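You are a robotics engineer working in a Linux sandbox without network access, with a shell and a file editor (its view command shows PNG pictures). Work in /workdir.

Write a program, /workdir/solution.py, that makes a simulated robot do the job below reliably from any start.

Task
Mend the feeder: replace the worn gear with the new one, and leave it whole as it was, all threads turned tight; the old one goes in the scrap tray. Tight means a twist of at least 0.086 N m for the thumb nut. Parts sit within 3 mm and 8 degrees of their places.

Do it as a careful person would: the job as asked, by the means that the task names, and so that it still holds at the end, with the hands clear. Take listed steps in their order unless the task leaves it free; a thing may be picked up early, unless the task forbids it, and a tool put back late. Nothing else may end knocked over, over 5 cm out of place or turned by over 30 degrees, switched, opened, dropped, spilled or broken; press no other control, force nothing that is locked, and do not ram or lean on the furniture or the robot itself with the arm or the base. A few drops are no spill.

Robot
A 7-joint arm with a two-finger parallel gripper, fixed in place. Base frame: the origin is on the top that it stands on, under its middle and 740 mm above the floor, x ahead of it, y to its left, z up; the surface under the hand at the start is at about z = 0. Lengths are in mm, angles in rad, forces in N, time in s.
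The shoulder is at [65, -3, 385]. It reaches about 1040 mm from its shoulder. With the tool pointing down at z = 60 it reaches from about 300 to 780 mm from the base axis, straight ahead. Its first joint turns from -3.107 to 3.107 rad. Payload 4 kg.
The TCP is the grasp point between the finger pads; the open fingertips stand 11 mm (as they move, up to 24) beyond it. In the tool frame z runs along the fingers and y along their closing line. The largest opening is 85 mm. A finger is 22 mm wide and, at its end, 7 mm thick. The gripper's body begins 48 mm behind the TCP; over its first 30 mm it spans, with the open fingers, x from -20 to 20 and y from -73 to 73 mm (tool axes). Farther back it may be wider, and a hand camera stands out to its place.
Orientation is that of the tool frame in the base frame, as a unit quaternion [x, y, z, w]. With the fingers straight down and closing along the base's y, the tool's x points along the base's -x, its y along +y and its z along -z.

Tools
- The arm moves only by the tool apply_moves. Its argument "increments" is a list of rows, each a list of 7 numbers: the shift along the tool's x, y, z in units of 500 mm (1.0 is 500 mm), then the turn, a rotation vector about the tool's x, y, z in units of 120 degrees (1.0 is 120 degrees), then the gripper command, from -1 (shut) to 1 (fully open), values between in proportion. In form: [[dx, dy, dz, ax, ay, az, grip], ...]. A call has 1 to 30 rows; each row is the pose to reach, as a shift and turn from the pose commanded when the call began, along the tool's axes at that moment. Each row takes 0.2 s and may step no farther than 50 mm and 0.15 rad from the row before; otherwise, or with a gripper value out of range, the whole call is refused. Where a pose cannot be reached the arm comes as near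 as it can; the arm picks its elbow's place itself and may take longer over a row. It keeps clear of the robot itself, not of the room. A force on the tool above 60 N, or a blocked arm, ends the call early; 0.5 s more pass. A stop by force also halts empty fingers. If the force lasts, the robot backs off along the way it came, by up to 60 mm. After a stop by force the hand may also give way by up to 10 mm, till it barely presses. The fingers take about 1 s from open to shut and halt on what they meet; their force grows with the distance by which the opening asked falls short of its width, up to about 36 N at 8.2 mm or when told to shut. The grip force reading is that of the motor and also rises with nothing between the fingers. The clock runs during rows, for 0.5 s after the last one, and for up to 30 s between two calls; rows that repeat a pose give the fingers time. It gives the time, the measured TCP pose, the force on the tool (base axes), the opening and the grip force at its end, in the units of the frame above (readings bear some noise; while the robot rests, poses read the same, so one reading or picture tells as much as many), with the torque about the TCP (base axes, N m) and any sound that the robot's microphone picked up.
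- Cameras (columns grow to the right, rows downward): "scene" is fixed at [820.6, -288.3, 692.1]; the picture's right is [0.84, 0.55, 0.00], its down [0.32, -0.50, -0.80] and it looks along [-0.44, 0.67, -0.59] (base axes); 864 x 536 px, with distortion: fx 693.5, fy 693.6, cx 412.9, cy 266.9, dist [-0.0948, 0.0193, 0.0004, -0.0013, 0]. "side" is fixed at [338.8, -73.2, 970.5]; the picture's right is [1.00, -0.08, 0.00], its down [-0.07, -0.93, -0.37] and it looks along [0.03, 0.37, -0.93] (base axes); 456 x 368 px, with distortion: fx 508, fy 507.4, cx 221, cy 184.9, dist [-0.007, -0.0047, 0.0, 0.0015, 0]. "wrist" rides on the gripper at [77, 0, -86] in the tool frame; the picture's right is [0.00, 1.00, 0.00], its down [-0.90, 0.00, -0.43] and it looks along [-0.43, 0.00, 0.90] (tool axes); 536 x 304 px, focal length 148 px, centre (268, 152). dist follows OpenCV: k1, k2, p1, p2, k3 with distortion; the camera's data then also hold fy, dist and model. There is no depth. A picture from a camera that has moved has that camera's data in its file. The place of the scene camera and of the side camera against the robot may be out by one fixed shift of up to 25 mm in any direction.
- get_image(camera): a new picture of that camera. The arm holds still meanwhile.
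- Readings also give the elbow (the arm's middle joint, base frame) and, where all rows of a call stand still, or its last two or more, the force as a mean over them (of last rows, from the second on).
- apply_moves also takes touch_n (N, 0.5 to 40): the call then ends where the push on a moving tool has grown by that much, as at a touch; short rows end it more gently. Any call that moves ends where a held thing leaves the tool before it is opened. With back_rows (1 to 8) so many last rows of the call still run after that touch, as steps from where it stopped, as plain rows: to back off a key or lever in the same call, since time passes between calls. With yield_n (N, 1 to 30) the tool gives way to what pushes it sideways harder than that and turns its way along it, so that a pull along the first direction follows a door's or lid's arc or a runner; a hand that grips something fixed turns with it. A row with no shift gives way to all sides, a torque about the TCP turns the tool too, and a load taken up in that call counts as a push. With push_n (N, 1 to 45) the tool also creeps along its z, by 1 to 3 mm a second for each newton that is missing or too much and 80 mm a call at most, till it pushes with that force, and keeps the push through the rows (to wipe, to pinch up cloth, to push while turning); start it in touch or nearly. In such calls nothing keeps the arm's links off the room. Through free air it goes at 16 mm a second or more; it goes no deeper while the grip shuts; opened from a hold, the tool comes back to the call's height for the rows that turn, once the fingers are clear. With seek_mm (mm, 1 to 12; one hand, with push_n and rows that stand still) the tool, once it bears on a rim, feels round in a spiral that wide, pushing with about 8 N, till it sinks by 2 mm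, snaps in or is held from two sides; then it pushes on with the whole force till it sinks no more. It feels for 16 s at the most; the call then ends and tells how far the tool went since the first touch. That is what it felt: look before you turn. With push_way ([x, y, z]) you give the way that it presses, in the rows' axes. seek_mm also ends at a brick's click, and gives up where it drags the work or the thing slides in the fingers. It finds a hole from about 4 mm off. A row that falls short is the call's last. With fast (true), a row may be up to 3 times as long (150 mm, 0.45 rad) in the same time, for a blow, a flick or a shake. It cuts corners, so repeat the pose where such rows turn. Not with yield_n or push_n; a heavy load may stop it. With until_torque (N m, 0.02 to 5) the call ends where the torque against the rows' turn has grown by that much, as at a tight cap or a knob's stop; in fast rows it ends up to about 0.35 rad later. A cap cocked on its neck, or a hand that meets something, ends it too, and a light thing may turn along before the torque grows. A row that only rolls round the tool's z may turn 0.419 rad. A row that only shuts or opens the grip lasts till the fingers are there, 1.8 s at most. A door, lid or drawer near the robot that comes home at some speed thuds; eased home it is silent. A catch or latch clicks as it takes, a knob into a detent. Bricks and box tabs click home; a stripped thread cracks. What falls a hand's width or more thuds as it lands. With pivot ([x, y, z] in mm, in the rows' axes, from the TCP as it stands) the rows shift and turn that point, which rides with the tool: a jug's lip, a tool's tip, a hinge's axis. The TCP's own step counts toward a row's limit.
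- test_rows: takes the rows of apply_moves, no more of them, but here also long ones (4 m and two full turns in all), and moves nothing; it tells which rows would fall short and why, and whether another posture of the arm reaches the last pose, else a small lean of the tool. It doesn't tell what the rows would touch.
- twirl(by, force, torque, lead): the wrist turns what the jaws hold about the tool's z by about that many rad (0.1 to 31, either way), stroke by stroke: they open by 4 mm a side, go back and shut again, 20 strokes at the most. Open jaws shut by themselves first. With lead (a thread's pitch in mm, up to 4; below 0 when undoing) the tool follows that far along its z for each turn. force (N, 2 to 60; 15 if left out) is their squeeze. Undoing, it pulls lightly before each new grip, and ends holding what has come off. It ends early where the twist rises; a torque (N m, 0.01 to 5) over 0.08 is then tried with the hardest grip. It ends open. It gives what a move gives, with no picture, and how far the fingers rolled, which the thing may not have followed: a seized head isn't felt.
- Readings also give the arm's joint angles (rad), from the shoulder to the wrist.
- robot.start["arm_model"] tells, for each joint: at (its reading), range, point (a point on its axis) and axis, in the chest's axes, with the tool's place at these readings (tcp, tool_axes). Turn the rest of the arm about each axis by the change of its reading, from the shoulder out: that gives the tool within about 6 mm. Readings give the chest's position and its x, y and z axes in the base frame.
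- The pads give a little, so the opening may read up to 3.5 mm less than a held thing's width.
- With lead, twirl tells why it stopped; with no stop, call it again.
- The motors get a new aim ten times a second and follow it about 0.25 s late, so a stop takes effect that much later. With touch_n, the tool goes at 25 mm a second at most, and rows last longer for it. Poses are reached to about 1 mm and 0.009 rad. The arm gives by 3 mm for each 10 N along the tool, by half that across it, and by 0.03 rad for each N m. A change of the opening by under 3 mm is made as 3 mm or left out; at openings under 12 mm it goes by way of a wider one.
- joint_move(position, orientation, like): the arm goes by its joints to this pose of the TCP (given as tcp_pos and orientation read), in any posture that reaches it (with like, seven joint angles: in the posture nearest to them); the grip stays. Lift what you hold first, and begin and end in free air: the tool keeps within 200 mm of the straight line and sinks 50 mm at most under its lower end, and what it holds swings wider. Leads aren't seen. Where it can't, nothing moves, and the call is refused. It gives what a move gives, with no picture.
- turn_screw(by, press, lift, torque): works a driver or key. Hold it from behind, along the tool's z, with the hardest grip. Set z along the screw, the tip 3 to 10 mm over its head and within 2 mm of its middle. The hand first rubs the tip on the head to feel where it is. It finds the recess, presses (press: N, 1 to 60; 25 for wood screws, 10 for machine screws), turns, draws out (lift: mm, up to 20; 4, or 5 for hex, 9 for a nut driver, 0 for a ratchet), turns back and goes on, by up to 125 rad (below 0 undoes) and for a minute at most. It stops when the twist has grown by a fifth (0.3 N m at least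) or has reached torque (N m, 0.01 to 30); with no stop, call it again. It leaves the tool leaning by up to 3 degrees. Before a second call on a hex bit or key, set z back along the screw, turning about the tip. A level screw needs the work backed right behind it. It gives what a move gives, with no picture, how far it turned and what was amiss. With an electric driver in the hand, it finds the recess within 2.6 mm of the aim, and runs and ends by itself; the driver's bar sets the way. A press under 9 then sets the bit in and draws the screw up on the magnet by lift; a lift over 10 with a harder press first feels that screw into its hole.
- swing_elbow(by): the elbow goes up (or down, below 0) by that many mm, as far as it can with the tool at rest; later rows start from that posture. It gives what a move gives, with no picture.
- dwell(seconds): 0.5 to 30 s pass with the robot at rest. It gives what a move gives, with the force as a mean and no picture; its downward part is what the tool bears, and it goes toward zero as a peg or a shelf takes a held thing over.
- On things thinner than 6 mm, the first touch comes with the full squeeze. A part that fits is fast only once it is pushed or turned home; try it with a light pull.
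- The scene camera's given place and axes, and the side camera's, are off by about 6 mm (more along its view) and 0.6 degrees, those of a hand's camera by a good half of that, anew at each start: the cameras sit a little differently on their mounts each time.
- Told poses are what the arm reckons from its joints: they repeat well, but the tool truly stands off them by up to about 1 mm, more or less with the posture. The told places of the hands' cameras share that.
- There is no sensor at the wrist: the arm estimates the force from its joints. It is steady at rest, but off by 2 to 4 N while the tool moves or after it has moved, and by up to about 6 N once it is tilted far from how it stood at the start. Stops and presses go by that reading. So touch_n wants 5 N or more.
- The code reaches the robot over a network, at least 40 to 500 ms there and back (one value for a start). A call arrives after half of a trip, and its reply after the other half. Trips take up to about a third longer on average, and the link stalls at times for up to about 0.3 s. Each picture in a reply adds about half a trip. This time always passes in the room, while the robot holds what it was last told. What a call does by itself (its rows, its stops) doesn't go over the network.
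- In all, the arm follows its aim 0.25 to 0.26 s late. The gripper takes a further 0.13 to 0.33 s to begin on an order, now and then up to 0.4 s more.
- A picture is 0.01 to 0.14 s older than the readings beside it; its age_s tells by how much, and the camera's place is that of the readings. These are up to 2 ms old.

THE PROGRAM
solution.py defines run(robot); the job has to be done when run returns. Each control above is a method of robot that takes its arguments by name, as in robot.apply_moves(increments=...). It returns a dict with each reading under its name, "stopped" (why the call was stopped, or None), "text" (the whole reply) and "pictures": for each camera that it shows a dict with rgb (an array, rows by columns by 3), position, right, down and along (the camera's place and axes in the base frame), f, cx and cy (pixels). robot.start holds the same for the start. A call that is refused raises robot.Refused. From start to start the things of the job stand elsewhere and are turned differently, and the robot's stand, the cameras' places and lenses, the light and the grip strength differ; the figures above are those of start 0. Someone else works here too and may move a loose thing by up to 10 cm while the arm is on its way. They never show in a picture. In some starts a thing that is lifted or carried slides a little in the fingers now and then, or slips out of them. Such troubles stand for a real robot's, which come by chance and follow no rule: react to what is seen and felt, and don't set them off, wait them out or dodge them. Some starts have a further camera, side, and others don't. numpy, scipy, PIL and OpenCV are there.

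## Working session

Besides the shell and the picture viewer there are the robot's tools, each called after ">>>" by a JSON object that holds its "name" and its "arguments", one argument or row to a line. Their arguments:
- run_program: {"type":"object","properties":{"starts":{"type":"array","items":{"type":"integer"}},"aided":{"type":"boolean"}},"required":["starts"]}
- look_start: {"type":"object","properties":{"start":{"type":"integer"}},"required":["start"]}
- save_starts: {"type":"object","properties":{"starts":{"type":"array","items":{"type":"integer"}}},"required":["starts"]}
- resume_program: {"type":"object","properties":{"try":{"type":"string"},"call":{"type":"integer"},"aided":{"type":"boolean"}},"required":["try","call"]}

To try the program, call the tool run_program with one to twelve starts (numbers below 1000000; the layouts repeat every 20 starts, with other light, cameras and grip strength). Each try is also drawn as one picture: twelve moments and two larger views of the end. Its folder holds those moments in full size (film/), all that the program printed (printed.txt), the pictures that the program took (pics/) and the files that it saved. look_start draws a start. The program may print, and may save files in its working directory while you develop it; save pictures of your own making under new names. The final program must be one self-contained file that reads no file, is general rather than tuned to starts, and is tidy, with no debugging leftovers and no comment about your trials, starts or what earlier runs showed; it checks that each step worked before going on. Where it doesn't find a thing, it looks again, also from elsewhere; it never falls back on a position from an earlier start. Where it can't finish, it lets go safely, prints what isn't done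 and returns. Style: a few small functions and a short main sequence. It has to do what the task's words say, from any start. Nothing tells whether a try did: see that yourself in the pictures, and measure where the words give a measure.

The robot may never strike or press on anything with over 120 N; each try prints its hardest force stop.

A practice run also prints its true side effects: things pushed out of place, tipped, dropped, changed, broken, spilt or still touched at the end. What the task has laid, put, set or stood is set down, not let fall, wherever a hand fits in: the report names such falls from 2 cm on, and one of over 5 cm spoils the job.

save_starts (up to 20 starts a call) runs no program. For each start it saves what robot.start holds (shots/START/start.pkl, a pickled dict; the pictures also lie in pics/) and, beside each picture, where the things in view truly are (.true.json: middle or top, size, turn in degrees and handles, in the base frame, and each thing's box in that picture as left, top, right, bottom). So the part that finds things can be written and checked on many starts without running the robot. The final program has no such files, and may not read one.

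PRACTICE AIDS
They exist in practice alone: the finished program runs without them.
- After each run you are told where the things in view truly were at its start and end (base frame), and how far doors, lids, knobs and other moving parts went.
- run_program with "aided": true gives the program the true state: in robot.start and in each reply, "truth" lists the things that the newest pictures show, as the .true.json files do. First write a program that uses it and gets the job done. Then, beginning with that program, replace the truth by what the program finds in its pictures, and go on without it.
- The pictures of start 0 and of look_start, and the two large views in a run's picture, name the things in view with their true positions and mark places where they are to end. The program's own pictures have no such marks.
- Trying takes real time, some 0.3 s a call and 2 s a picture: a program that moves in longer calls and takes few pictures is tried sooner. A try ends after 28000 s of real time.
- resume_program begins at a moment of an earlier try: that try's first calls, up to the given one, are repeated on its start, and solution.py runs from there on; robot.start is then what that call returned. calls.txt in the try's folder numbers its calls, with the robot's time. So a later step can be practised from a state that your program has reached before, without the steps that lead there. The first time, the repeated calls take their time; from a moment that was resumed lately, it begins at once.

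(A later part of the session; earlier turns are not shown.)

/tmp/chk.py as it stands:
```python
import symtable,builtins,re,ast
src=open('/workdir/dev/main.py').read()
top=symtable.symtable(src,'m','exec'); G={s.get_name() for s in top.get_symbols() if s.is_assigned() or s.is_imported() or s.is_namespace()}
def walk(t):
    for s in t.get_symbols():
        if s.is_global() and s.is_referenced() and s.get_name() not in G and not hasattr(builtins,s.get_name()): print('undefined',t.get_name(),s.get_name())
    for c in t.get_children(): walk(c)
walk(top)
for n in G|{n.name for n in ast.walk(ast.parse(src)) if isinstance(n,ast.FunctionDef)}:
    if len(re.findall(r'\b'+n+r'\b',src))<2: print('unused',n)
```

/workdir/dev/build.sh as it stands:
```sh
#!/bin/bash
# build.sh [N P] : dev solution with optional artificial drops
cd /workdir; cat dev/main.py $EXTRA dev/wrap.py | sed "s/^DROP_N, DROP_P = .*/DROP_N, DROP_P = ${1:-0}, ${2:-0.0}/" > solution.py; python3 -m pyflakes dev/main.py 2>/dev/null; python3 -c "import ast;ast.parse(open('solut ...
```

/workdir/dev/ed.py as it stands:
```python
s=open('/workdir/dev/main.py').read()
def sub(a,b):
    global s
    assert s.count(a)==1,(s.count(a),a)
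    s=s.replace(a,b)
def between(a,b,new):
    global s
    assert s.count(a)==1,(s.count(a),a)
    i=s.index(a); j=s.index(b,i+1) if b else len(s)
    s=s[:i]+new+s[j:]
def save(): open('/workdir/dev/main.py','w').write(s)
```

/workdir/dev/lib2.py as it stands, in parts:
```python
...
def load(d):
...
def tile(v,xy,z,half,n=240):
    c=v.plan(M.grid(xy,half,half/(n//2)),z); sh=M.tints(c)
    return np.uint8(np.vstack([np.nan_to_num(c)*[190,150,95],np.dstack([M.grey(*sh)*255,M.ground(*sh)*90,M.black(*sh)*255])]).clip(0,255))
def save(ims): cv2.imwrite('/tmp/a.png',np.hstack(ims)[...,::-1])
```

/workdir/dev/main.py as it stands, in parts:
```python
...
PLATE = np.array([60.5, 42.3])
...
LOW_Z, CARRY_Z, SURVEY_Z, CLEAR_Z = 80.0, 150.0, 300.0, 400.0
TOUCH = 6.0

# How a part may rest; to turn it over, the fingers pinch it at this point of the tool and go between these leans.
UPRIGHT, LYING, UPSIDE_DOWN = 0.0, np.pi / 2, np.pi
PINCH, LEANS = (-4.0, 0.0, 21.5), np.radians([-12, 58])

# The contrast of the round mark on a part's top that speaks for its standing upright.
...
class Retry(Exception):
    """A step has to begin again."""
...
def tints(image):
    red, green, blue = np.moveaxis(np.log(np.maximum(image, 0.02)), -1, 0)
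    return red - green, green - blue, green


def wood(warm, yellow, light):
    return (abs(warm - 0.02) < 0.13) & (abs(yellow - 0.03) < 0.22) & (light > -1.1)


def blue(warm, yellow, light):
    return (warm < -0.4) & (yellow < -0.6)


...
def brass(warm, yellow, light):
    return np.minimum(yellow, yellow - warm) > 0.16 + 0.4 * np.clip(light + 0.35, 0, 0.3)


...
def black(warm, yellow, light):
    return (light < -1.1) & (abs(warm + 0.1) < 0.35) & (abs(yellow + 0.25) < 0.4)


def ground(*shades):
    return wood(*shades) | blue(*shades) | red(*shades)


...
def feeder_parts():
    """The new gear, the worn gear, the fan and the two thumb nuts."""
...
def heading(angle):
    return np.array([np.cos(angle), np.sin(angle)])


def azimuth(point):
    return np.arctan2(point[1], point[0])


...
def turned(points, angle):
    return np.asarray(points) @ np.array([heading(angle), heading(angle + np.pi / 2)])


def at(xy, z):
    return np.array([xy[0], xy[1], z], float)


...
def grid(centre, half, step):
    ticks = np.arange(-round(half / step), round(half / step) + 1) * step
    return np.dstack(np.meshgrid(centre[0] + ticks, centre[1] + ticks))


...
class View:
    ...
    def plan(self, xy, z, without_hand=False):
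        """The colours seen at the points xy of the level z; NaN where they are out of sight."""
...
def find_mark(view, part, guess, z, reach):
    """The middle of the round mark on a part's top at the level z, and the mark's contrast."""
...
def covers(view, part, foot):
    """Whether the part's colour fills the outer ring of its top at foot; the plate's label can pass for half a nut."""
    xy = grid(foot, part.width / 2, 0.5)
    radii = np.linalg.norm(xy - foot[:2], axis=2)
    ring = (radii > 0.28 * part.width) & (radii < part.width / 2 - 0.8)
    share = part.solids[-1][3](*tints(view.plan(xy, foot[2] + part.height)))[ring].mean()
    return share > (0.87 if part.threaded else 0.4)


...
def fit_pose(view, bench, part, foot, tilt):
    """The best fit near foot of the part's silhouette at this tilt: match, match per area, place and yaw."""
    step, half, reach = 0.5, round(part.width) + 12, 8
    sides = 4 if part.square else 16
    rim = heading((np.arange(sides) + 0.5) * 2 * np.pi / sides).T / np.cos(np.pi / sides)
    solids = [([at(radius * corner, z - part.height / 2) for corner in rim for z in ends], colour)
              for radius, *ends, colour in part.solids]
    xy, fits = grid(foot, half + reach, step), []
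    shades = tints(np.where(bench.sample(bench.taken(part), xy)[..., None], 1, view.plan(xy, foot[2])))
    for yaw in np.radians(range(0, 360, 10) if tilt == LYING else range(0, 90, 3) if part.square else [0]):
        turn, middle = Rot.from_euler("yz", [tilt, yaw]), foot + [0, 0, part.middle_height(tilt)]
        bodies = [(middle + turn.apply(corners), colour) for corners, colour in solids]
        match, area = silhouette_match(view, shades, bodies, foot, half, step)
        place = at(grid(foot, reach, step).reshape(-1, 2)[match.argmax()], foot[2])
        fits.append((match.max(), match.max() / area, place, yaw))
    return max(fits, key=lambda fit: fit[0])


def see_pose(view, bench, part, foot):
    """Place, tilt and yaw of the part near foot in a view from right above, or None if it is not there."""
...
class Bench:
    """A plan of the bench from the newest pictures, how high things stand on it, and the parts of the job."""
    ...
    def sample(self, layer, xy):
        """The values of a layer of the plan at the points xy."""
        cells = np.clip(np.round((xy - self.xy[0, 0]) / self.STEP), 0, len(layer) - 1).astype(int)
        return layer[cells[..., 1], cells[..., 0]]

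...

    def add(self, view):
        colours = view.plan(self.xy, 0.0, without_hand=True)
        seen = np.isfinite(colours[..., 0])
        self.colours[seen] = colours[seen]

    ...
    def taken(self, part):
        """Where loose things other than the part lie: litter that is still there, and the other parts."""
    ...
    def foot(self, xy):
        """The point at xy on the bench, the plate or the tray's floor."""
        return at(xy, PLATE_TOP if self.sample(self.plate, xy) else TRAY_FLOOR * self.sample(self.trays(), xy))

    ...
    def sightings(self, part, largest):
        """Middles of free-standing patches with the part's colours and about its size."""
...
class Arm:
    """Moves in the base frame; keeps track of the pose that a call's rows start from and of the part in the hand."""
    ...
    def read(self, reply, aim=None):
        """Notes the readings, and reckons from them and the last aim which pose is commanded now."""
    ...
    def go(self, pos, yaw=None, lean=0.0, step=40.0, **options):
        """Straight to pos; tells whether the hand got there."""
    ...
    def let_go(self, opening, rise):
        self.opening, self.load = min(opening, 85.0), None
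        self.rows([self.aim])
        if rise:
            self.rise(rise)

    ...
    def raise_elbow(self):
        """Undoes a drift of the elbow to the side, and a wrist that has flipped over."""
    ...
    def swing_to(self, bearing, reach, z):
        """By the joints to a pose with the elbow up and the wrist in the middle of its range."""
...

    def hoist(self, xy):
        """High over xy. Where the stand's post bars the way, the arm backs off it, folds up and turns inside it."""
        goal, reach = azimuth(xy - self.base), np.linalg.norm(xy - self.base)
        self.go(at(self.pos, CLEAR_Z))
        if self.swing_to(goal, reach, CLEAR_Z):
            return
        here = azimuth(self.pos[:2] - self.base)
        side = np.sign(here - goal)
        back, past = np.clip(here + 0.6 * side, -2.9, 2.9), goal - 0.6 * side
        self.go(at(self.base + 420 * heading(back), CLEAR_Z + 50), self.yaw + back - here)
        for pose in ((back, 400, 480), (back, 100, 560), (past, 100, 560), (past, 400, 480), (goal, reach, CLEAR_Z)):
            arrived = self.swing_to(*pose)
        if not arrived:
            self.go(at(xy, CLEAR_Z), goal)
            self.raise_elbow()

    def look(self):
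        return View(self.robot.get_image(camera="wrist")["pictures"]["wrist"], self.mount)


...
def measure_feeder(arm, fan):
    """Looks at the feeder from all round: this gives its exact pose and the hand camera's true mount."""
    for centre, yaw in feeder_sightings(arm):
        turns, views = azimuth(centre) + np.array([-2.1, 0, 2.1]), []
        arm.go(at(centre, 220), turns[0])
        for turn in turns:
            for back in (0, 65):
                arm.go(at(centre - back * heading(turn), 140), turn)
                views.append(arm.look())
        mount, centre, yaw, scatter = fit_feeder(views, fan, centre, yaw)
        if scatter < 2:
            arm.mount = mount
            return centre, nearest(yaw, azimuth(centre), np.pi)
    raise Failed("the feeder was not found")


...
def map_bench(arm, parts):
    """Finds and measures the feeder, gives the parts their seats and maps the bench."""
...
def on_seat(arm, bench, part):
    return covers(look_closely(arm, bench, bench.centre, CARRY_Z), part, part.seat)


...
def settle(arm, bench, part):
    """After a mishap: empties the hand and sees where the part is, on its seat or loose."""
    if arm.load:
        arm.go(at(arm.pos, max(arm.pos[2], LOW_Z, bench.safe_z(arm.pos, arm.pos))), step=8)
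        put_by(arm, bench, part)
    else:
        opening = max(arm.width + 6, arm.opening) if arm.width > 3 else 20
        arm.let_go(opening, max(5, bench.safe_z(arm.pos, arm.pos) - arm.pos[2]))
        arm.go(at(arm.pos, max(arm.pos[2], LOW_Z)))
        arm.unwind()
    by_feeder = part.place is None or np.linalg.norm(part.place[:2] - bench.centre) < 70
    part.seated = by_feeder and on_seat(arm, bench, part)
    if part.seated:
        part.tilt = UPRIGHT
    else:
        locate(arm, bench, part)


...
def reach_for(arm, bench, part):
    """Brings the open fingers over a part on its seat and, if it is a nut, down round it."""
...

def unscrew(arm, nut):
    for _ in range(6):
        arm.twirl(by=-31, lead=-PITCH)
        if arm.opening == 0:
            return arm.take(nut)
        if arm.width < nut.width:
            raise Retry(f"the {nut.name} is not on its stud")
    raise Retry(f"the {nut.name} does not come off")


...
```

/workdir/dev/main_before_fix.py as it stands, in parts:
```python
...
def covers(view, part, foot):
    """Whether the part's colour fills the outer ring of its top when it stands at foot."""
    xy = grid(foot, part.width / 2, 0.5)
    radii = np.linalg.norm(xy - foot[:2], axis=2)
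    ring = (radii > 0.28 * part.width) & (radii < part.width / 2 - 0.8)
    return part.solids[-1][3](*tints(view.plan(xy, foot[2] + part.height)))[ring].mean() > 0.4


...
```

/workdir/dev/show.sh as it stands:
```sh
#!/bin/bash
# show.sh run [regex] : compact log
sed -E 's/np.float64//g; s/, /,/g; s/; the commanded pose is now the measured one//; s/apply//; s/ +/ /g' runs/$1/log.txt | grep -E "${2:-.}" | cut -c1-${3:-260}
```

View /tmp/a.png

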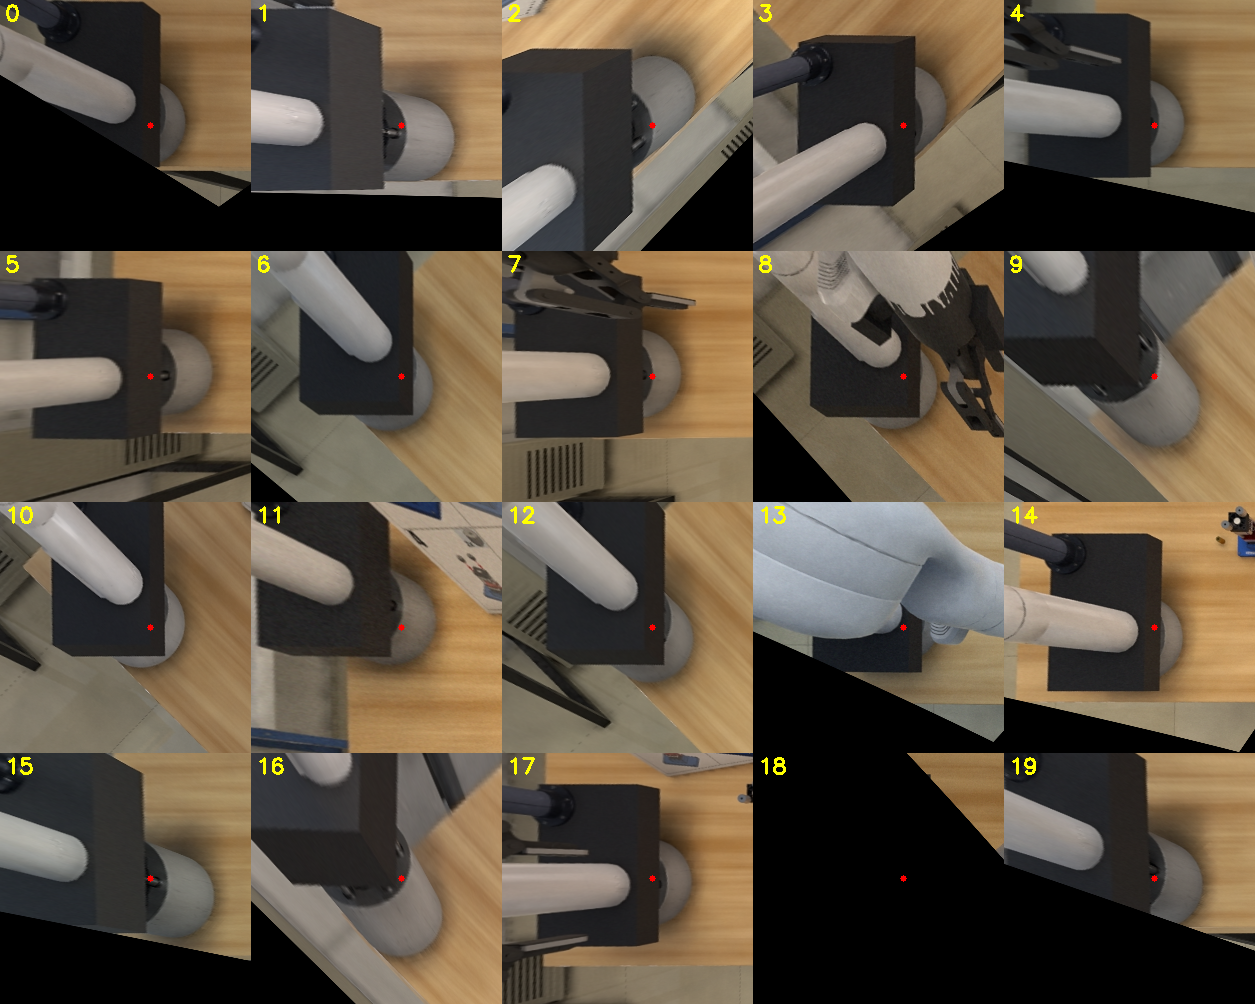

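```bash
cd /workdir; dev/show.sh 038_start29 'DROP|# see new' 200 | head -30; dev/show.sh 038_start29 '.' 200 | grep -A40 "DROP" | tail -42 | grep -E "v0|DROP" | head -20; echo; dev/show.sh 038_start25 'DROP|# see|STOP|MORE' 160 | tail -40
```

```text
 # DROP row 1 of 2 travel<set_down<scrap
 # DROP row 0 of 3 travel<look_down<look_closely
 # see new gear [ 607.43 -213.51 0. ] (array([ 606.93,-213.51, 0. ]),0,0)
 # DROP row 0 of 4 travel<fit_on<mount
 # see new gear [ 576.68 -200.51 8. ] None
 # DROP row 0 of 4 travel<fit_on<mount
153 v027 look_down<look_closely<on_seat ('new',579,-201,16,-79,0) ('cool',424,-235,11,-60,0) ('thum',474,-291,7,129,0) ('thum',430,-121,7,-172,0) ('scra',746,-244,13,-45,0)
155 v028 look_down<look_closely<inspect ('new',579,-201,16,-79,0) ('cool',424,-235,11,-60,0) ('thum',474,-291,7,129,0) ('thum',430,-121,7,-172,0) ('scra',746,-244,13,-45,0)
158 v029 look_down<look_closely<inspect ('new',579,-201,16,-79,0) ('cool',424,-235,11,-60,0) ('thum',474,-291,7,129,0) ('thum',430,-121,7,-172,0) ('scra',746,-244,13,-45,0)
160 v030 look_down<look_closely<looks_round ('new',579,-201,16,-79,0) ('cool',424,-235,11,-60,0) ('thum',474,-291,7,129,0) ('thum',430,-121,7,-172,0) ('scra',746,-244,13,-45,0)
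163 v031 survey<looks_round<locate ('new',579,-201,16,-79,0) ('cool',424,-235,11,-60,0) ('thum',474,-291,7,129,0) ('thum',430,-121,7,-172,0) ('worn',768,-263,12,144,0) ('scra',746,-244,13,-45,0)
165 v032 survey<looks_round<locate ('new',579,-201,16,-79,0) ('cool',424,-235,11,-60,0) ('thum',474,-291,7,129,0) ('thum',430,-121,7,-172,0) ('scra',746,-244,13,-45,0)
167 v033 survey<looks_round<locate ('new',579,-201,16,-79,0) ('cool',424,-235,11,-60,0) ('thum',474,-291,7,129,0) ('thum',430,-121,7,-172,0) ('worn',768,-263,12,144,0) ('scra',746,-244,13,-45,0)
169 v034 look_down<look_closely<looks_round ('new',579,-201,16,-79,0) ('cool',424,-235,11,-60,0) ('thum',474,-291,7,129,0) ('thum',430,-121,7,-172,0) ('worn',768,-263,12,144,0) ('scra',746,-244,13,-45
171 v035 look_down<look_closely<looks_round ('new',579,-201,16,-79,0) ('cool',424,-235,11,-60,0) ('thum',474,-291,7,129,0) ('thum',430,-121,7,-172,0) ('worn',768,-263,12,144,0) ('scra',746,-244,13,-45
173 v036 look_down<look_closely<looks_round ('new',579,-201,16,-79,0) ('cool',424,-235,11,-60,0) ('thum',474,-291,7,129,0) ('thum',430,-121,7,-172,0) ('worn',768,-263,12,144,0) ('scra',746,-244,13,-45
175 v037 look_down<look_closely<looks_round ('new',579,-201,16,-79,0) ('cool',424,-235,11,-60,0) ('thum',474,-291,7,129,0) ('thum',430,-121,7,-172,0) ('worn',768,-263,12,144,0)
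177 v038 look_down<look_closely<looks_round ('new',579,-201,16,-79,0) ('cool',424,-235,11,-60,0) ('thum',474,-291,7,129,0) ('thum',430,-121,7,-172,0) ('scra',746,-244,13,-45,0)
179 v039 look_down<look_closely<looks_round ('new',579,-201,16,-79,0) ('cool',424,-235,11,-60,0) ('thum',474,-291,7,129,0) ('thum',430,-121,7,-172,0) ('worn',768,-263,12,144,0) ('scra',746,-244,13,-45
185 v040 look_down<look_closely<on_seat ('new',579,-201,16,-79,0) ('cool',424,-235,11,-60,0) ('thum',474,-291,7,129,0) ('thum',430,-121,7,-172,0) ('scra',746,-244,13,-45,0)

132 4 press<fit_on<mount t720 p[459.9,249.8,81.8] y-1.5 tl[-0.2 0.3] F[-0.3,-1.8,-0.8] Tz-0.07 w11.6/35 j3 0.0 j7 -0.6 {'push_n': 12,'seek_mm': 3} {'the tool we
137 11 press_top<push_home<mount t727 p[460.4,250.2,89.4] y-1.6 tl[ 0. -0.] F[0.7,-1.1,0.5] Tz-0.14 w9.6/0 j3 0.0 j7 -0.6 {'touch_n': 6.0} STOP stopped in row 1
 # see fan [442.65 84.22 0. ] (array([442.65, 84.22, 0. ]),0,0)
155 24 fit_on<mount t753 p[460.1,250.1,115.5] y-0.1 tl[0. 0.1] F[0.1,-1.1,-2.2] Tz0.0 w40.0/35 j3 -0.0 j7 -0.6 {'touch_n': 6.0} STOP stopped in row 17: the forc
161 11 press_top<push_home<mount t780 p[459.7,249.6,113.9] y0.0 tl[ 0.2 -0.2] F[-0.4,-0.3,0.6] Tz-0.07 w30.0/0 j3 -0.0 j7 -0.6 {'touch_n': 6.0} STOP stopped in 
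 # see first nut [397.69 140.98 0. ] (array([397.69,141.48, 0. ]),0,0)
178 13 fit_on<mount t804 p[476.0,265.8,128.7] y29.1 tl[ 0.1 -0.1] F[0.4,-0.1,-0.7] Tz-0.29 w18.0/34 j3 -0.2 j7 -0.2 {'touch_n': 6.0} STOP stopped in row 12: the
179 4 press<fit_on<mount t810 p[475.2,265.4,124.1] y28.6 tl[0.2 0.2] F[0.2,-0.6,0.4] Tz0.01 w17.6/35 j3 -0.2 j7 -0.2 {'push_n': 5,'seek_mm': 3} {'the tool went 
182 twirl0 twirl<screw_down<mount t982 p[475.1,265.3,119.7] y-97.7 tl[ 0.8 -0.4] F[0.2,-0.9,-1.4] Tz-0.15 w26.8/0 j3 0.5 j7 -1.8 {'by': 31,'lead': 0.7,'torque':
 # see second nut [337.75 210.58 0. ] (array([337.75,211.08, 0. ]),0,0)
194 11 press_top<close_in<fetch t1001 p[337.5,211.7,37.7] y-74.9 tl[-0.1 -0.1] F[0.2,-0.7,1.0] Tz-0.24 w12.8/0 j3 0.1 j7 -1.3 {'touch_n': 6.0} STOP stopped in r
 # DROP row 4 of 15 travel<fit_on<mount
 # see second nut [377.61 218.35 0. ] (array([377.11,218.85, 0. ]),0,0)
 # see second nut [377.66 218.3 0. ] (array([376.66,219.3 , 0. ]),0,0)
225 11 press_top<close_in<fetch t1043 p[377.2,218.5,37.7] y164.8 tl[0. 0.2] F[1.0,-0.7,1.0] Tz-0.13 w12.8/0 j3 -0.4 j7 1.3 {'touch_n': 6.0} STOP stopped in row 
 # DROP row 1 of 4 travel<fit_on<mount
 # see second nut [394.21 293.11 0. ] (array([391.71,293.11, 0. ]),90,70)
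 # see second nut [392.81 293.55 0. ] (array([391.81,293.05, 0. ]),90,70)
287 14 travel<set_down<put_by t1121 p[591.8,-26.0,65.3] y123.7 tl[-0.2 0.1] F[0.0,-0.8,-0.2] Tz-0.26 w0.0/29 j3 -0.3 j7 1.9 STOP stopped in row 6: the held thin
 # see second nut [586.11 -9.03 0. ] (array([585.11, -8.53, 0. ]),90,20)
 # see second nut [586.54 -8.29 0. ] (array([585.04, -8.29, 0. ]),90,20)
308 14 set_down<put_by<fetch t1146 p[505.7,-2.0,26.9] y20.0 tl[ 0. -0.2] F[-0.5,-0.3,0.6] Tz-0.1 w18.0/34 j3 0.1 j7 0.6 {'touch_n': 6.0} STOP stopped in row 12:
 # see second nut [501.46 -5.28 0. ] (array([500.46, -5.28, 0. ]),90,20)
324 14 tumble<fetch<mount t1170 p[484.2,-4.4,23.1] y-1.2 tl[48.9 -0.5] F[-4.1,0.6,-1.4] Tz-0.08 w18.0/35 j3 -0.7 j7 1.4 {'touch_n': 6.0} STOP stopped in row 14:
 MORE {'out of reach,approached as far as the arm can': 'row 4 (row 4: joint 4 at its end (1 is at the shoulder); short by 6.0 mm and 0.0 rad)'}
 MORE {'out of reach,approached as far as the arm can': 'row 1 (row 1: joint 2,4 at its end (1 is at the shoulder); short by 6.0 mm and 0.105 rad)'}
 MORE {'out of reach,approached as far as the arm can': 'row 1'}
 MORE {'out of reach,approached as far as the arm can': 'row 1 (row 1: joint 2,4 at its end (1 is at the shoulder); short by 7.0 mm and 0.105 rad)'}
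 MORE {'out of reach,approached as far as the arm can': 'row 1'}
 MORE {'out of reach,approached as far as the arm can': 'row 1 (row 1: joint 2,4 at its end (1 is at the shoulder); short by 10.0 mm and 0.105 rad)'}
 MORE {'out of reach,approached as far as the arm can': 'row 1'}
 MORE {'out of reach,approached as far as the arm can': 'row 1 (row 1: joint 2,4 at its end (1 is at the shoulder); short by 10.0 mm and 0.105 rad)'}
 MORE {'out of reach,approached as far as the arm can': 'row 1 (row 1: joint 2,4 at its end (1 is at the shoulder); short by 4.0 mm and 0.0 rad)'}
 # see second nut [498.05 -5.15 0. ] (array([498.05, -5.15, 0. ]),0,0)
 # see second nut [498.11 -4.85 0. ] (array([498.11, -4.85, 0. ]),0,0)
350 11 press_top<close_in<fetch t1212 p[497.6,-4.7,37.7] y-0.1 tl[-0.1 -0.2] F[-0.4,0.0,1.2] Tz-0.16 w13.2/0 j3 0.1 j7 0.1 {'touch_n': 6.0} STOP stopped in row 
359 13 fit_on<mount t1227 p[444.2,234.1,123.7] y28.0 tl[0.2 0.3] F[-0.2,-0.1,0.8] Tz-0.18 w18.0/35 j3 0.0 j7 -0.0 {'touch_n': 6.0} STOP stopped in row 13: the f
363 twirl0 twirl<screw_down<mount t1404 p[444.6,234.4,119.6] y-153.6 tl[ 0.4 -0.6] F[-0.6,-0.3,-1.2] Tz-0.16 w27.2/0 j3 0.8 j7 -2.5 {'by': 31,'lead': 0.7,'torqu
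371 twirl0 twirl<screw_down<tighten t1429 p[475.8,265.3,119.5] y7.9 tl[0.1 0.1] F[0.3,-0.8,-0.7] Tz-0.05 w27.2/0 j3 0.0 j7 -0.4 {'by': 31,'lead': 0.7,'torque': 
378 twirl0 twirl<screw_down<tighten t1448 p[444.1,234.2,118.7] y22.7 tl[-0.1 -0. ] F[0.1,-0.7,-0.4] Tz0.0 w26.4/0 j3 -0.0 j7 -0.2 {'by': 31,'lead': 0.7,'torque'
```

```bash
cd /workdir; cat > /tmp/p.py <<'EOF'
import sys; sys.path.insert(0,'/workdir/dev')
from lib2 import *
b,D,V=load('038_start29')
gear=b.parts[0]
ims=[]
for k in (27,28,29):
    v=V[k-1]; foot=np.array([576.68,-200.51,8.])
    for t in (M.UPRIGHT,M.LYING):
        f=M.fit_pose(v,b,gear,foot,t); print(k,t,f, M.find_mark(v,gear,f[2],23,4))
    print(v.position, M.find_mark(v,gear,np.array([579,-201.]),23,3))
    c=v.plan(M.grid(foot,30,0.2),15); sh=M.tints(c)
    ims.append(np.uint8(np.vstack([np.nan_to_num(c)*[190,150,95],np.dstack([M.brass(*sh)*255,M.ground(*sh)*90,M.black(*sh)*255])]).clip(0,255)))
save(ims)
EOF
python3 /tmp/p.py
```

```text
27 0.0 (np.float32(8.85), np.float32(0.059395976), array([ 578.68, -203.51,    8.  ]), np.float64(0.0)) (array([ 579.29129161, -201.38324062]), np.float32(0.8908225))
27 1.5707963267948966 (np.float32(-4.7999997), np.float32(-0.024181359), array([ 582.18, -202.51,    8.  ]), np.float64(1.2217304763960306)) (array([ 579.28747096, -201.38375489]), np.float32(0.8895788))
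[ 538.03291676 -181.7250319   229.47100517] (array([ 579.29265251, -201.38030955]), np.float32(0.8901329))
28 0.0 (np.float32(25.6), np.float32(0.16), array([ 580.18, -203.01,    8.  ]), np.float64(0.0)) (array([ 579.37884371, -201.48565611]), np.float32(0.9334327))
28 1.5707963267948966 (np.float32(10.2), np.float32(0.05074627), array([ 582.18, -203.01,    8.  ]), np.float64(1.0471975511965976)) (array([ 579.37884371, -201.48565611]), np.float32(0.9334327))
[ 537.94500131 -181.02814058  189.6691648 ] (array([ 579.38416782, -201.48514496]), np.float32(0.93300843))
29 0.0 (np.float32(-28.725), np.float32(-0.23593429), array([ 583.68, -201.51,    8.  ]), np.float64(0.0)) (array([ 579.99215188, -201.45804409]), np.float32(0.53756154))
29 1.5707963267948966 (np.float32(-39.625), np.float32(-0.20993377), array([ 579.68, -199.51,    8.  ]), np.float64(0.0)) (array([ 579.83275554, -201.45956002]), np.float32(0.53756154))
[ 585.74476052 -201.82911397  230.16875735] (array([ 579.83923705, -201.46707093]), np.float32(0.53750074))
```

View /tmp/a.png

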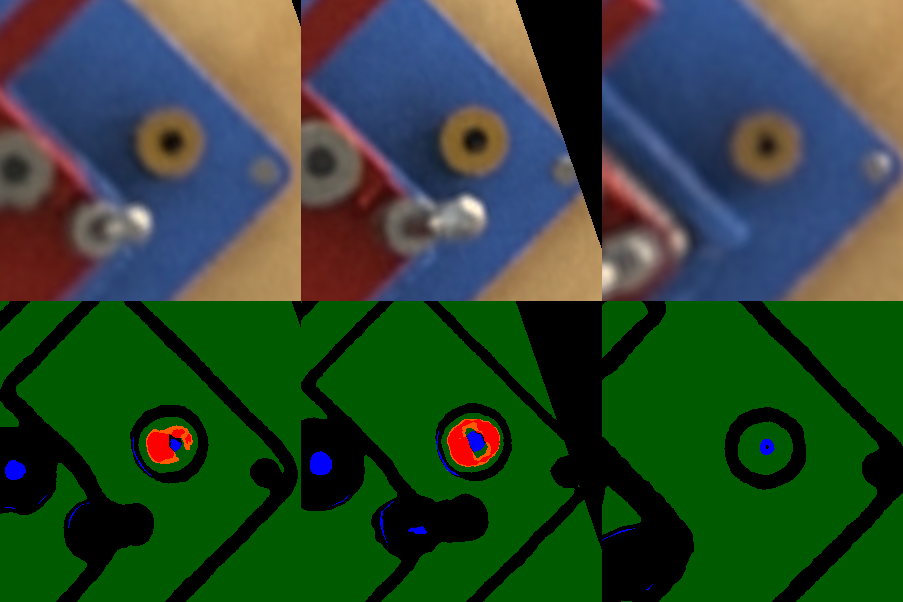

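```bash
cd /workdir; cat > /tmp/p.py <<'EOF'
import sys; sys.path.insert(0,'/workdir/dev')
from lib2 import *
ims=[]
for r in ('038_start26','038_start28'):
    b,D,V=load(r)
    ks=[i for i,x in enumerate(D) if 'on_seat' in x['who']][:2]
    for k in ks:
        print(r,k,[(t['name'],np.round(t['centre']),t['tilt']) for t in D[k]['truth'] if 'nut' in t['name']],V[k].position)
        ims.append(tile(V[k],b.centre,102,45,300))
save(ims)
EOF
python3 /tmp/p.py; dev/show.sh 038_start28 'DROP' ; dev/show.sh 038_start26 'DROP'
```

```text
038_start26 11 [('thumb nut', array([ 557., -110.,  103.]), 37), ('thumb nut', array([ 516., -113.,   98.]), 0)] [ 533.85851241 -113.02512931  237.33418876]
038_start26 31 [('thumb nut', array([ 557., -110.,  103.]), 37), ('thumb nut', array([ 516., -113.,   98.]), 0)] [ 534.53731138 -114.095116    236.0615276 ]
038_start28 11 [('thumb nut', array([ 583., -147.,  100.]), 90), ('thumb nut', array([ 551., -148.,   98.]), 0)] [ 574.37267508 -149.93655318  238.22882845]
038_start28 33 [('thumb nut', array([ 583., -147.,  100.]), 90), ('thumb nut', array([ 551., -148.,   98.]), 0)] [ 574.350491   -148.63217777  238.13311684]
 # DROP row 3 of 4 take_off<remove
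 # DROP row 1 of 4 take_off<remove
```

View /tmp/a.png

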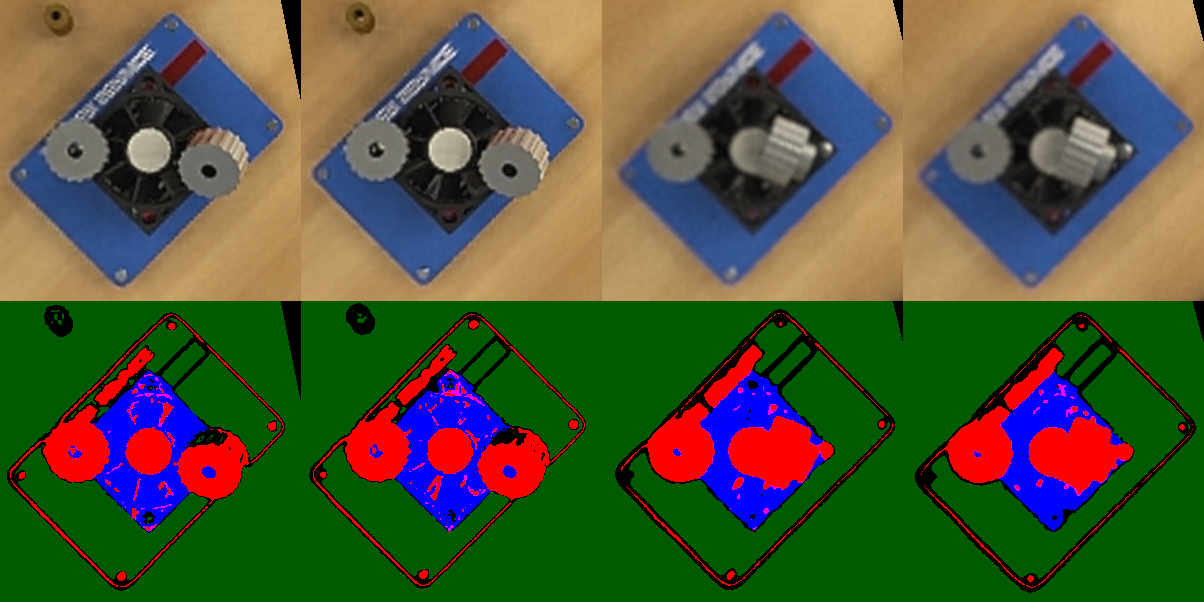

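```bash
cd /workdir; python3 - <<'EOF'
import glob,re
for f in sorted(glob.glob('runs/*/log.txt')):
    L=open(f).read().split('\n')
    for i,l in enumerate(L):
        if 'the held thin' in l and not any('DROP' in x for x in L[max(0,i-2):i]):
            # previous take
            j=i
            prev=[x for x in L[max(0,i-12):i] if re.match(r' *\d+ (apply|twirl)',x)]
            tk=[x for x in prev if ' take<' in x or 'take ' in x]
            g=lambda x:(re.search(r' (\S*<\S*|\w+) t(\d+) p(\[.*?\])',x).groups())
            try: print(f[5:-8],g(l),'| took',g(tk[-1])[1:] if tk else None, re.search(r'row \d+',l).group(), re.search(r' w([\d.]+)',prev[-1]).group(1))
            except Exception as e: print(f,l[:100])
EOF
```

```text
014_start10 ('travel<set_down<put_by', '477', '[476.9, -151.7, 42.6]') | took None row 1 16.4
014_start6 ('travel<set_down<put_by', '476', '[408.0, -45.4, 78.1]') | took None row 8 17.0
014_start8 ('travel<fit_on', '569', '[640.1, -303.9, 150.1]') | took None row 3 11.5
023_start10 ('travel<fit_on<mount', '618', '[436.5, -211.4, 136.4]') | took ('616', '[437.6, -211.2, 31.7]') row 4 40.0
023_start13 ('travel<put_by<remove', '472', '[375.9, 92.6, 150.3]') | took ('462', '[394.6, 183.8, 128.6]') row 5 17.1
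023_start13 ('travel<set_down<put_by', '601', '[292.4, 245.1, 64.3]') | took None row 12 11.7
023_start13 ('travel<fit_on<mount', '676', '[455.8, 174.2, 149.8]') | took ('669', '[551.2, 124.1, 31.8]') row 8 12.3
023_start13 ('travel<put_by<settle', '710', '[572.2, -103.1, 220.6]') | took ('703', '[466.6, 117.1, 26.4]') row 10 11.7
023_start19 ('travel<fit_on<mount', '560', '[381.7, 281.8, 131.3]') | took ('557', '[382.3, 281.5, 31.5]') row 4 12.0
023_start6 ('travel<set_down<put_by', '498', '[396.1, -112.9, 50.4]') | took ('490', '[537.3, -113.5, 101.3]') row 7 40.0
023_start8 ('travel<put_by<remove', '509', '[458.2, -198.2, 149.8]') | took ('504', '[572.9, -147.4, 101.6]') row 5 39.9
025_start16 ('travel<fit_on<mount', '921', '[498.2, -110.7, 149.6]') | took ('916', '[464.5, -85.4, 28.5]') row 5 17.3
025_start19 ('travel<fit_on<mount', '572', '[445.0, 290.7, 150.6]') | took ('567', '[381.8, 282.0, 32.1]') row 5 11.6
029_start36 ('travel<set_down<put_by', '490', '[463.9, -85.0, 51.5]') | took ('475', '[550.5, -148.6, 129.0]') row 11 17.2
030_start34 ('travel<fit_on<mount', '956', '[323.4, 218.8, 149.3]') | took ('951', '[567.1, 77.6, 28.9]') row 12 17.7
030_start37 ('travel<fit_on<mount', '906', '[417.1, 168.3, 149.2]') | took ('900', '[487.9, 128.0, 26.2]') row 7 40.0
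033_start52 ('travel<set_down<put_by', '496', '[387.7, -129.1, 51.1]') | took ('480', '[480.8, -77.6, 128.6]') row 7 18.0
036_start1675 ('travel<fit_on<mount', '614', '[472.2, 287.5, 150.5]') | took ('610', '[491.9, 352.3, 31.4]') row 5 12.4
036_start463 ('travel<fit_on<mount', '631', '[146.6, 572.1, 149.3]') | took ('625', '[218.6, 416.2, 31.4]') row 7 12.0
037_start37 ('travel<fit_on<mount', '1090', '[394.3, 169.7, 149.3]') | took ('1085', '[424.3, 92.7, 27.2]') row 9 17.6
038_start25 ('travel<set_down<put_by', '1121', '[591.8, -26.0, 65.3]') | took ('1111', '[385.5, 295.4, 26.3]') row 6 14.0
```

```bash
cd /workdir/dev; cat > /tmp/e.py <<'EOF'
from ed import *
sub('''    """Whether the part's colour fills the outer ring of its top at foot; the plate's label can pass for half a nut."""
''','''    """Whether the part's colour fills the outer ring of its top when it stands at foot."""
''')
sub('''    share = part.solids[-1][3](*tints(view.plan(xy, foot[2] + part.height)))[ring].mean()
    return share > (0.87 if part.threaded else 0.4)
''','''    return part.solids[-1][3](*tints(view.plan(xy, foot[2] + part.height)))[ring].mean() > 0.4
''')
sub('''        if arm.width < nut.width:
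            raise Retry(f"the {nut.name} is not on its stud")
''','')
sub('''    part.seated = by_feeder and on_seat(arm, bench, part)
''','''    part.seated = by_feeder and on_seat(arm, bench, part) and (not part.threaded or felt_on_stud(arm, bench, part))
''')
sub('''def unscrew(arm, nut):
''','''def felt_on_stud(arm, bench, nut):
    """Shuts the fingers where the nut should be, since the plate's label behind a bare stud can look like it."""
    reach_for(arm, bench, nut)
    arm.let_go(0, 0)
    felt = arm.width > nut.width / 2
    arm.let_go(nut.opening, CARRY_Z - arm.pos[2])
    return felt


def unscrew(arm, nut):
''')
between('''    def hoist(self, xy):''','''    def look(self):''','''    def pass_post(self, away, bearings):
        """Backs off the stand's post, folds up, turns inside it and unfolds at the first of the bearings that is free."""
        here = azimuth(self.pos[:2] - self.base)
        back = np.clip(here + np.copysign(0.6, here - away), -2.9, 2.9)
        self.go(at(self.base + 420 * heading(back), CLEAR_Z + 50), self.yaw + back - here)
        self.swing_to(back, *UNFOLDED)
        self.swing_to(back, *FOLDED)
        for bearing in bearings:
            if self.swing_to(bearing, *FOLDED) and self.swing_to(bearing, *UNFOLDED):
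                break

    def hoist(self, xy):
        """High over xy. Places close to the stand's post are reached by a sweep from the robot's front."""
        goal, reach = azimuth(xy - self.base), np.linalg.norm(xy - self.base)
        front = goal - np.copysign(0.6, goal)
        self.go(at(self.pos, CLEAR_Z))
        if self.swing_to(goal, reach, CLEAR_Z):
            return
        if not self.swing_to(front, *UNFOLDED):
            self.pass_post(goal, (front, goal))
        if not self.swing_to(goal, reach, CLEAR_Z):
            self.go(at(xy, CLEAR_Z), goal)
            self.raise_elbow()

''')
sub('''TOUCH = 6.0

''','''TOUCH = 6.0

# Reach and height of the TCP with the arm folded up inside the stand's post, and unfolded beside it.
FOLDED, UNFOLDED = (100, 560), (400, 480)

''')
sub('''        arm.go(at(centre, 220), turns[0])
        for turn in turns:
''','''        if not arm.go(at(centre, 220), turns[0]):
            continue
        for turn in turns:
''')
sub('''    def add(self, view):
        colours = view.plan(self.xy, 0.0, without_hand=True)
''','''    def retouch(self, colours, xy):
        """What has the colour of wood on the plate is brass, paled by the blue round it."""
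        on_plate = (abs(turned(xy - self.centre, -self.yaw)) < PLATE - 4).all(2)
        return np.where((on_plate & wood(*tints(colours)))[..., None], colours * np.float32([1, 1, 0.6]), colours)

    def add(self, view):
        colours = self.retouch(view.plan(self.xy, 0.0, without_hand=True), self.xy)
''')
sub('''    shades = tints(np.where(bench.sample(bench.taken(part), xy)[..., None], 1, view.plan(xy, foot[2])))
''','''    colours = bench.retouch(view.plan(xy, foot[2]), xy)
    shades = tints(np.where(bench.sample(bench.taken(part), xy)[..., None], 1, colours))
''')
save()
EOF
PYTHONPATH=. python3 /tmp/e.py; cd ..; python3 /tmp/chk.py; cat > /tmp/p.py <<'EOF'
import sys,glob,os; sys.path.insert(0,'/workdir/dev')
from lib2 import *
b,D,V=load('038_start29')
gear=b.parts[0]
for k in (27,28,29,30,31,32,33,34):
    b.add(V[k-1]); print(k,np.round(b.sightings(gear,1.7)).tolist(), M.see_pose(V[k-1],b,gear,np.array([578,-201,8.])) if k<31 else '')
# ghosts of the new gear on the plate in other runs
tot=gh=acc=0
for r in sorted(glob.glob('runs/03[6-8]_*')):
    try: b,D,V=load(os.path.basename(r))
    except Exception as e: print(r,'skip'); continue
    gear=b.parts[0]
    for x,v in list(zip(D,V))[11:60]:
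        b.add(v); tot+=1
        T=[t['centre'][:2] for t in x['truth'] if 'gear' in t['name']]
        for s in b.sightings(gear,4):
            if b.sample(b.plate,s) and all(np.linalg.norm(s-t)>14 for t in T):
                gh+=1
                if np.linalg.norm(v.position[:2]-s)<25:
                    p=M.see_pose(v,b,gear,b.foot(s)); acc+=p is not None
                    print(r,x['who'][-20:],M.turned(s-b.centre,-b.yaw).round(),p)
print(tot,gh,acc)
EOF
python3 /tmp/p.py 2>&1 | tail -50
```

```text
unused run
27 [[584.0, -204.0]] (array([ 580.5, -202. ,    8. ]), 0.0, np.float64(0.0))
28 [[584.0, -204.0]] (array([ 580.5, -202. ,    8. ]), 0.0, np.float64(0.0))
29 [[578.0, -201.0]] (array([ 579. , -201.5,    8. ]), 0.0, np.float64(0.0))
30 [[582.0, -203.0]] None
31 [[919.0, -10.0], [884.0, 27.0]] 
32 [[919.0, -10.0], [884.0, 27.0]] 
33 [[919.0, -10.0], [884.0, 27.0]] 
34 [[572.0, -202.0], [919.0, -10.0], [884.0, 27.0]] 
823 102 0
```

```bash
cd /workdir; cat > /tmp/p.py <<'EOF'
import sys,glob,os,collections; sys.path.insert(0,'/workdir/dev')
from lib2 import *
rt=M.Bench.retouch
for mode in (0,1):
    M.Bench.retouch=rt if mode else (lambda s,c,xy:c)
    C=collections.Counter(); acc=[]
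    for r in sorted(glob.glob('runs/03[6-8]_*')):
        if 'start22' in r: continue
        b,D,V=load(os.path.basename(r))
        gear=b.parts[0]
        for k,(x,v) in enumerate(zip(D,V)):
            if not 11<=k<60: continue
            b.add(v)
            T=[t['centre'][:2] for t in x['truth'] if 'gear' in t['name']]
            for s in b.sightings(gear,4):
                if b.sample(b.plate,s) and all(np.linalg.norm(s-t)>14 for t in T):
                    l=M.turned(s-b.centre,-b.yaw)
                    C[tuple((np.round(abs(l)/8)*8).astype(int).tolist())]+=1
                    if mode and np.linalg.norm(v.position[:2]-s)<70:
                        p=M.see_pose(v,b,gear,b.foot(s)); acc.append(p is not None)
                        if p: print(r,k,x['who'][-20:],l.round(),p)
    print(mode,C.most_common(),len(acc),sum(acc))
EOF
python3 /tmp/p.py 2>&1 | tail -30
```

```text
0 [((48, 32), 5), ((16, 32), 3), ((0, 40), 3), ((56, 24), 3), ((32, 32), 2), ((64, 32), 1), ((56, 16), 1)] 0 0
1 [((40, 32), 14), ((56, 32), 9), ((48, 32), 8), ((0, 32), 8), ((48, 40), 6), ((24, 32), 6), ((16, 32), 6), ((56, 16), 6), ((56, 40), 5), ((32, 32), 5), ((24, 24), 5), ((0, 40), 4), ((8, 40), 3), ((24, 40), 3), ((56, 24), 3), ((40, 16), 2), ((16, 40), 2), ((40, 40), 1), ((40, 24), 1), ((32, 24), 1), ((56, 8), 1), ((56, 0), 1), ((48, 24), 1), ((48, 16), 1)] 0 0
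```

```bash
cd /workdir/dev; cat > /tmp/e.py <<'EOF'
from ed import *
between('''    def retouch(self, colours, xy):''','''        seen = np.isfinite''','''    def retouched(self, view, xy, z, without_hand=False):
        """The view's colours at xy. What looks like wood on the plate right below is brass, paled by the blue."""
        colours = view.plan(xy, z, without_hand)
        on_plate = (abs(turned(xy - self.centre, -self.yaw)) < PLATE - 4).all(2)
        colours[on_plate & (np.linalg.norm(xy - view.position[:2], axis=2) < 80) & wood(*tints(colours)), 2] *= 0.6
        return colours

    def add(self, view):
        colours = self.retouched(view, self.xy, 0.0, without_hand=True)
''')
sub('''    colours = bench.retouch(view.plan(xy, foot[2]), xy)
    shades = tints(np.where(bench.sample(bench.taken(part), xy)[..., None], 1, colours))
''','''    shades = tints(np.where(bench.sample(bench.taken(part), xy)[..., None], 1, bench.retouched(view, xy, foot[2])))
''')
save()
EOF
PYTHONPATH=. python3 /tmp/e.py; cd ..; python3 /tmp/chk.py; awk 'length>120' dev/main.py; sed -i 's/^rt=.*//; s/    M.Bench.retouch=.*//; s/for mode in (0,1)/for mode in (1,)/' /tmp/p.py; cat >> /tmp/p.py <<'EOF'
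b,D,V=load('038_start29')
gear=b.parts[0]
for k in (27,28,29,30):
    b.add(V[k-1]); print(k,np.round(b.sightings(gear,1.7)).tolist(), M.see_pose(V[k-1],b,gear,np.array([578,-201,8.])) if k<31 else '')
EOF
python3 /tmp/p.py | tail
```

```text
unused run
        """Backs off the stand's post, folds up, turns inside it and unfolds at the first of the bearings that is free."""
1 [((48, 32), 5), ((16, 32), 3), ((0, 40), 3), ((56, 24), 3), ((32, 32), 2), ((64, 32), 1), ((56, 16), 1)] 0 0
27 [[584.0, -204.0]] (array([ 580.5, -202. ,    8. ]), 0.0, np.float64(0.0))
28 [[584.0, -204.0]] (array([ 580.5, -202. ,    8. ]), 0.0, np.float64(0.0))
29 [[578.0, -201.0]] (array([ 579. , -201.5,    8. ]), 0.0, np.float64(0.0))
30 [[582.0, -203.0]] None
```

```bash
cd /workdir/dev; cat > /tmp/e.py <<'EOF'
from ed import *
sub("""Backs off the stand's post, folds up, turns inside it and unfolds at the first of the bearings that is free.""","""Backs off the stand's post, folds up, turns inside it and unfolds at the first free one of the bearings.""")
save()
EOF
PYTHONPATH=. python3 /tmp/e.py; cd ..; awk 'length>120' dev/main.py; cat > dev/x12.py <<'EOF'


def run(robot):
    arm = Arm(robot)
    parts = feeder_parts()
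    bench = map_bench(arm, parts)
    for nut in parts[3:]:
        print(bench.centre.round(1), felt_on_stud(arm, bench, nut), np.round(arm.joints, 1))
EOF
EXTRA=dev/x12.py dev/build.sh 0 0
```

```text
(no output)
```

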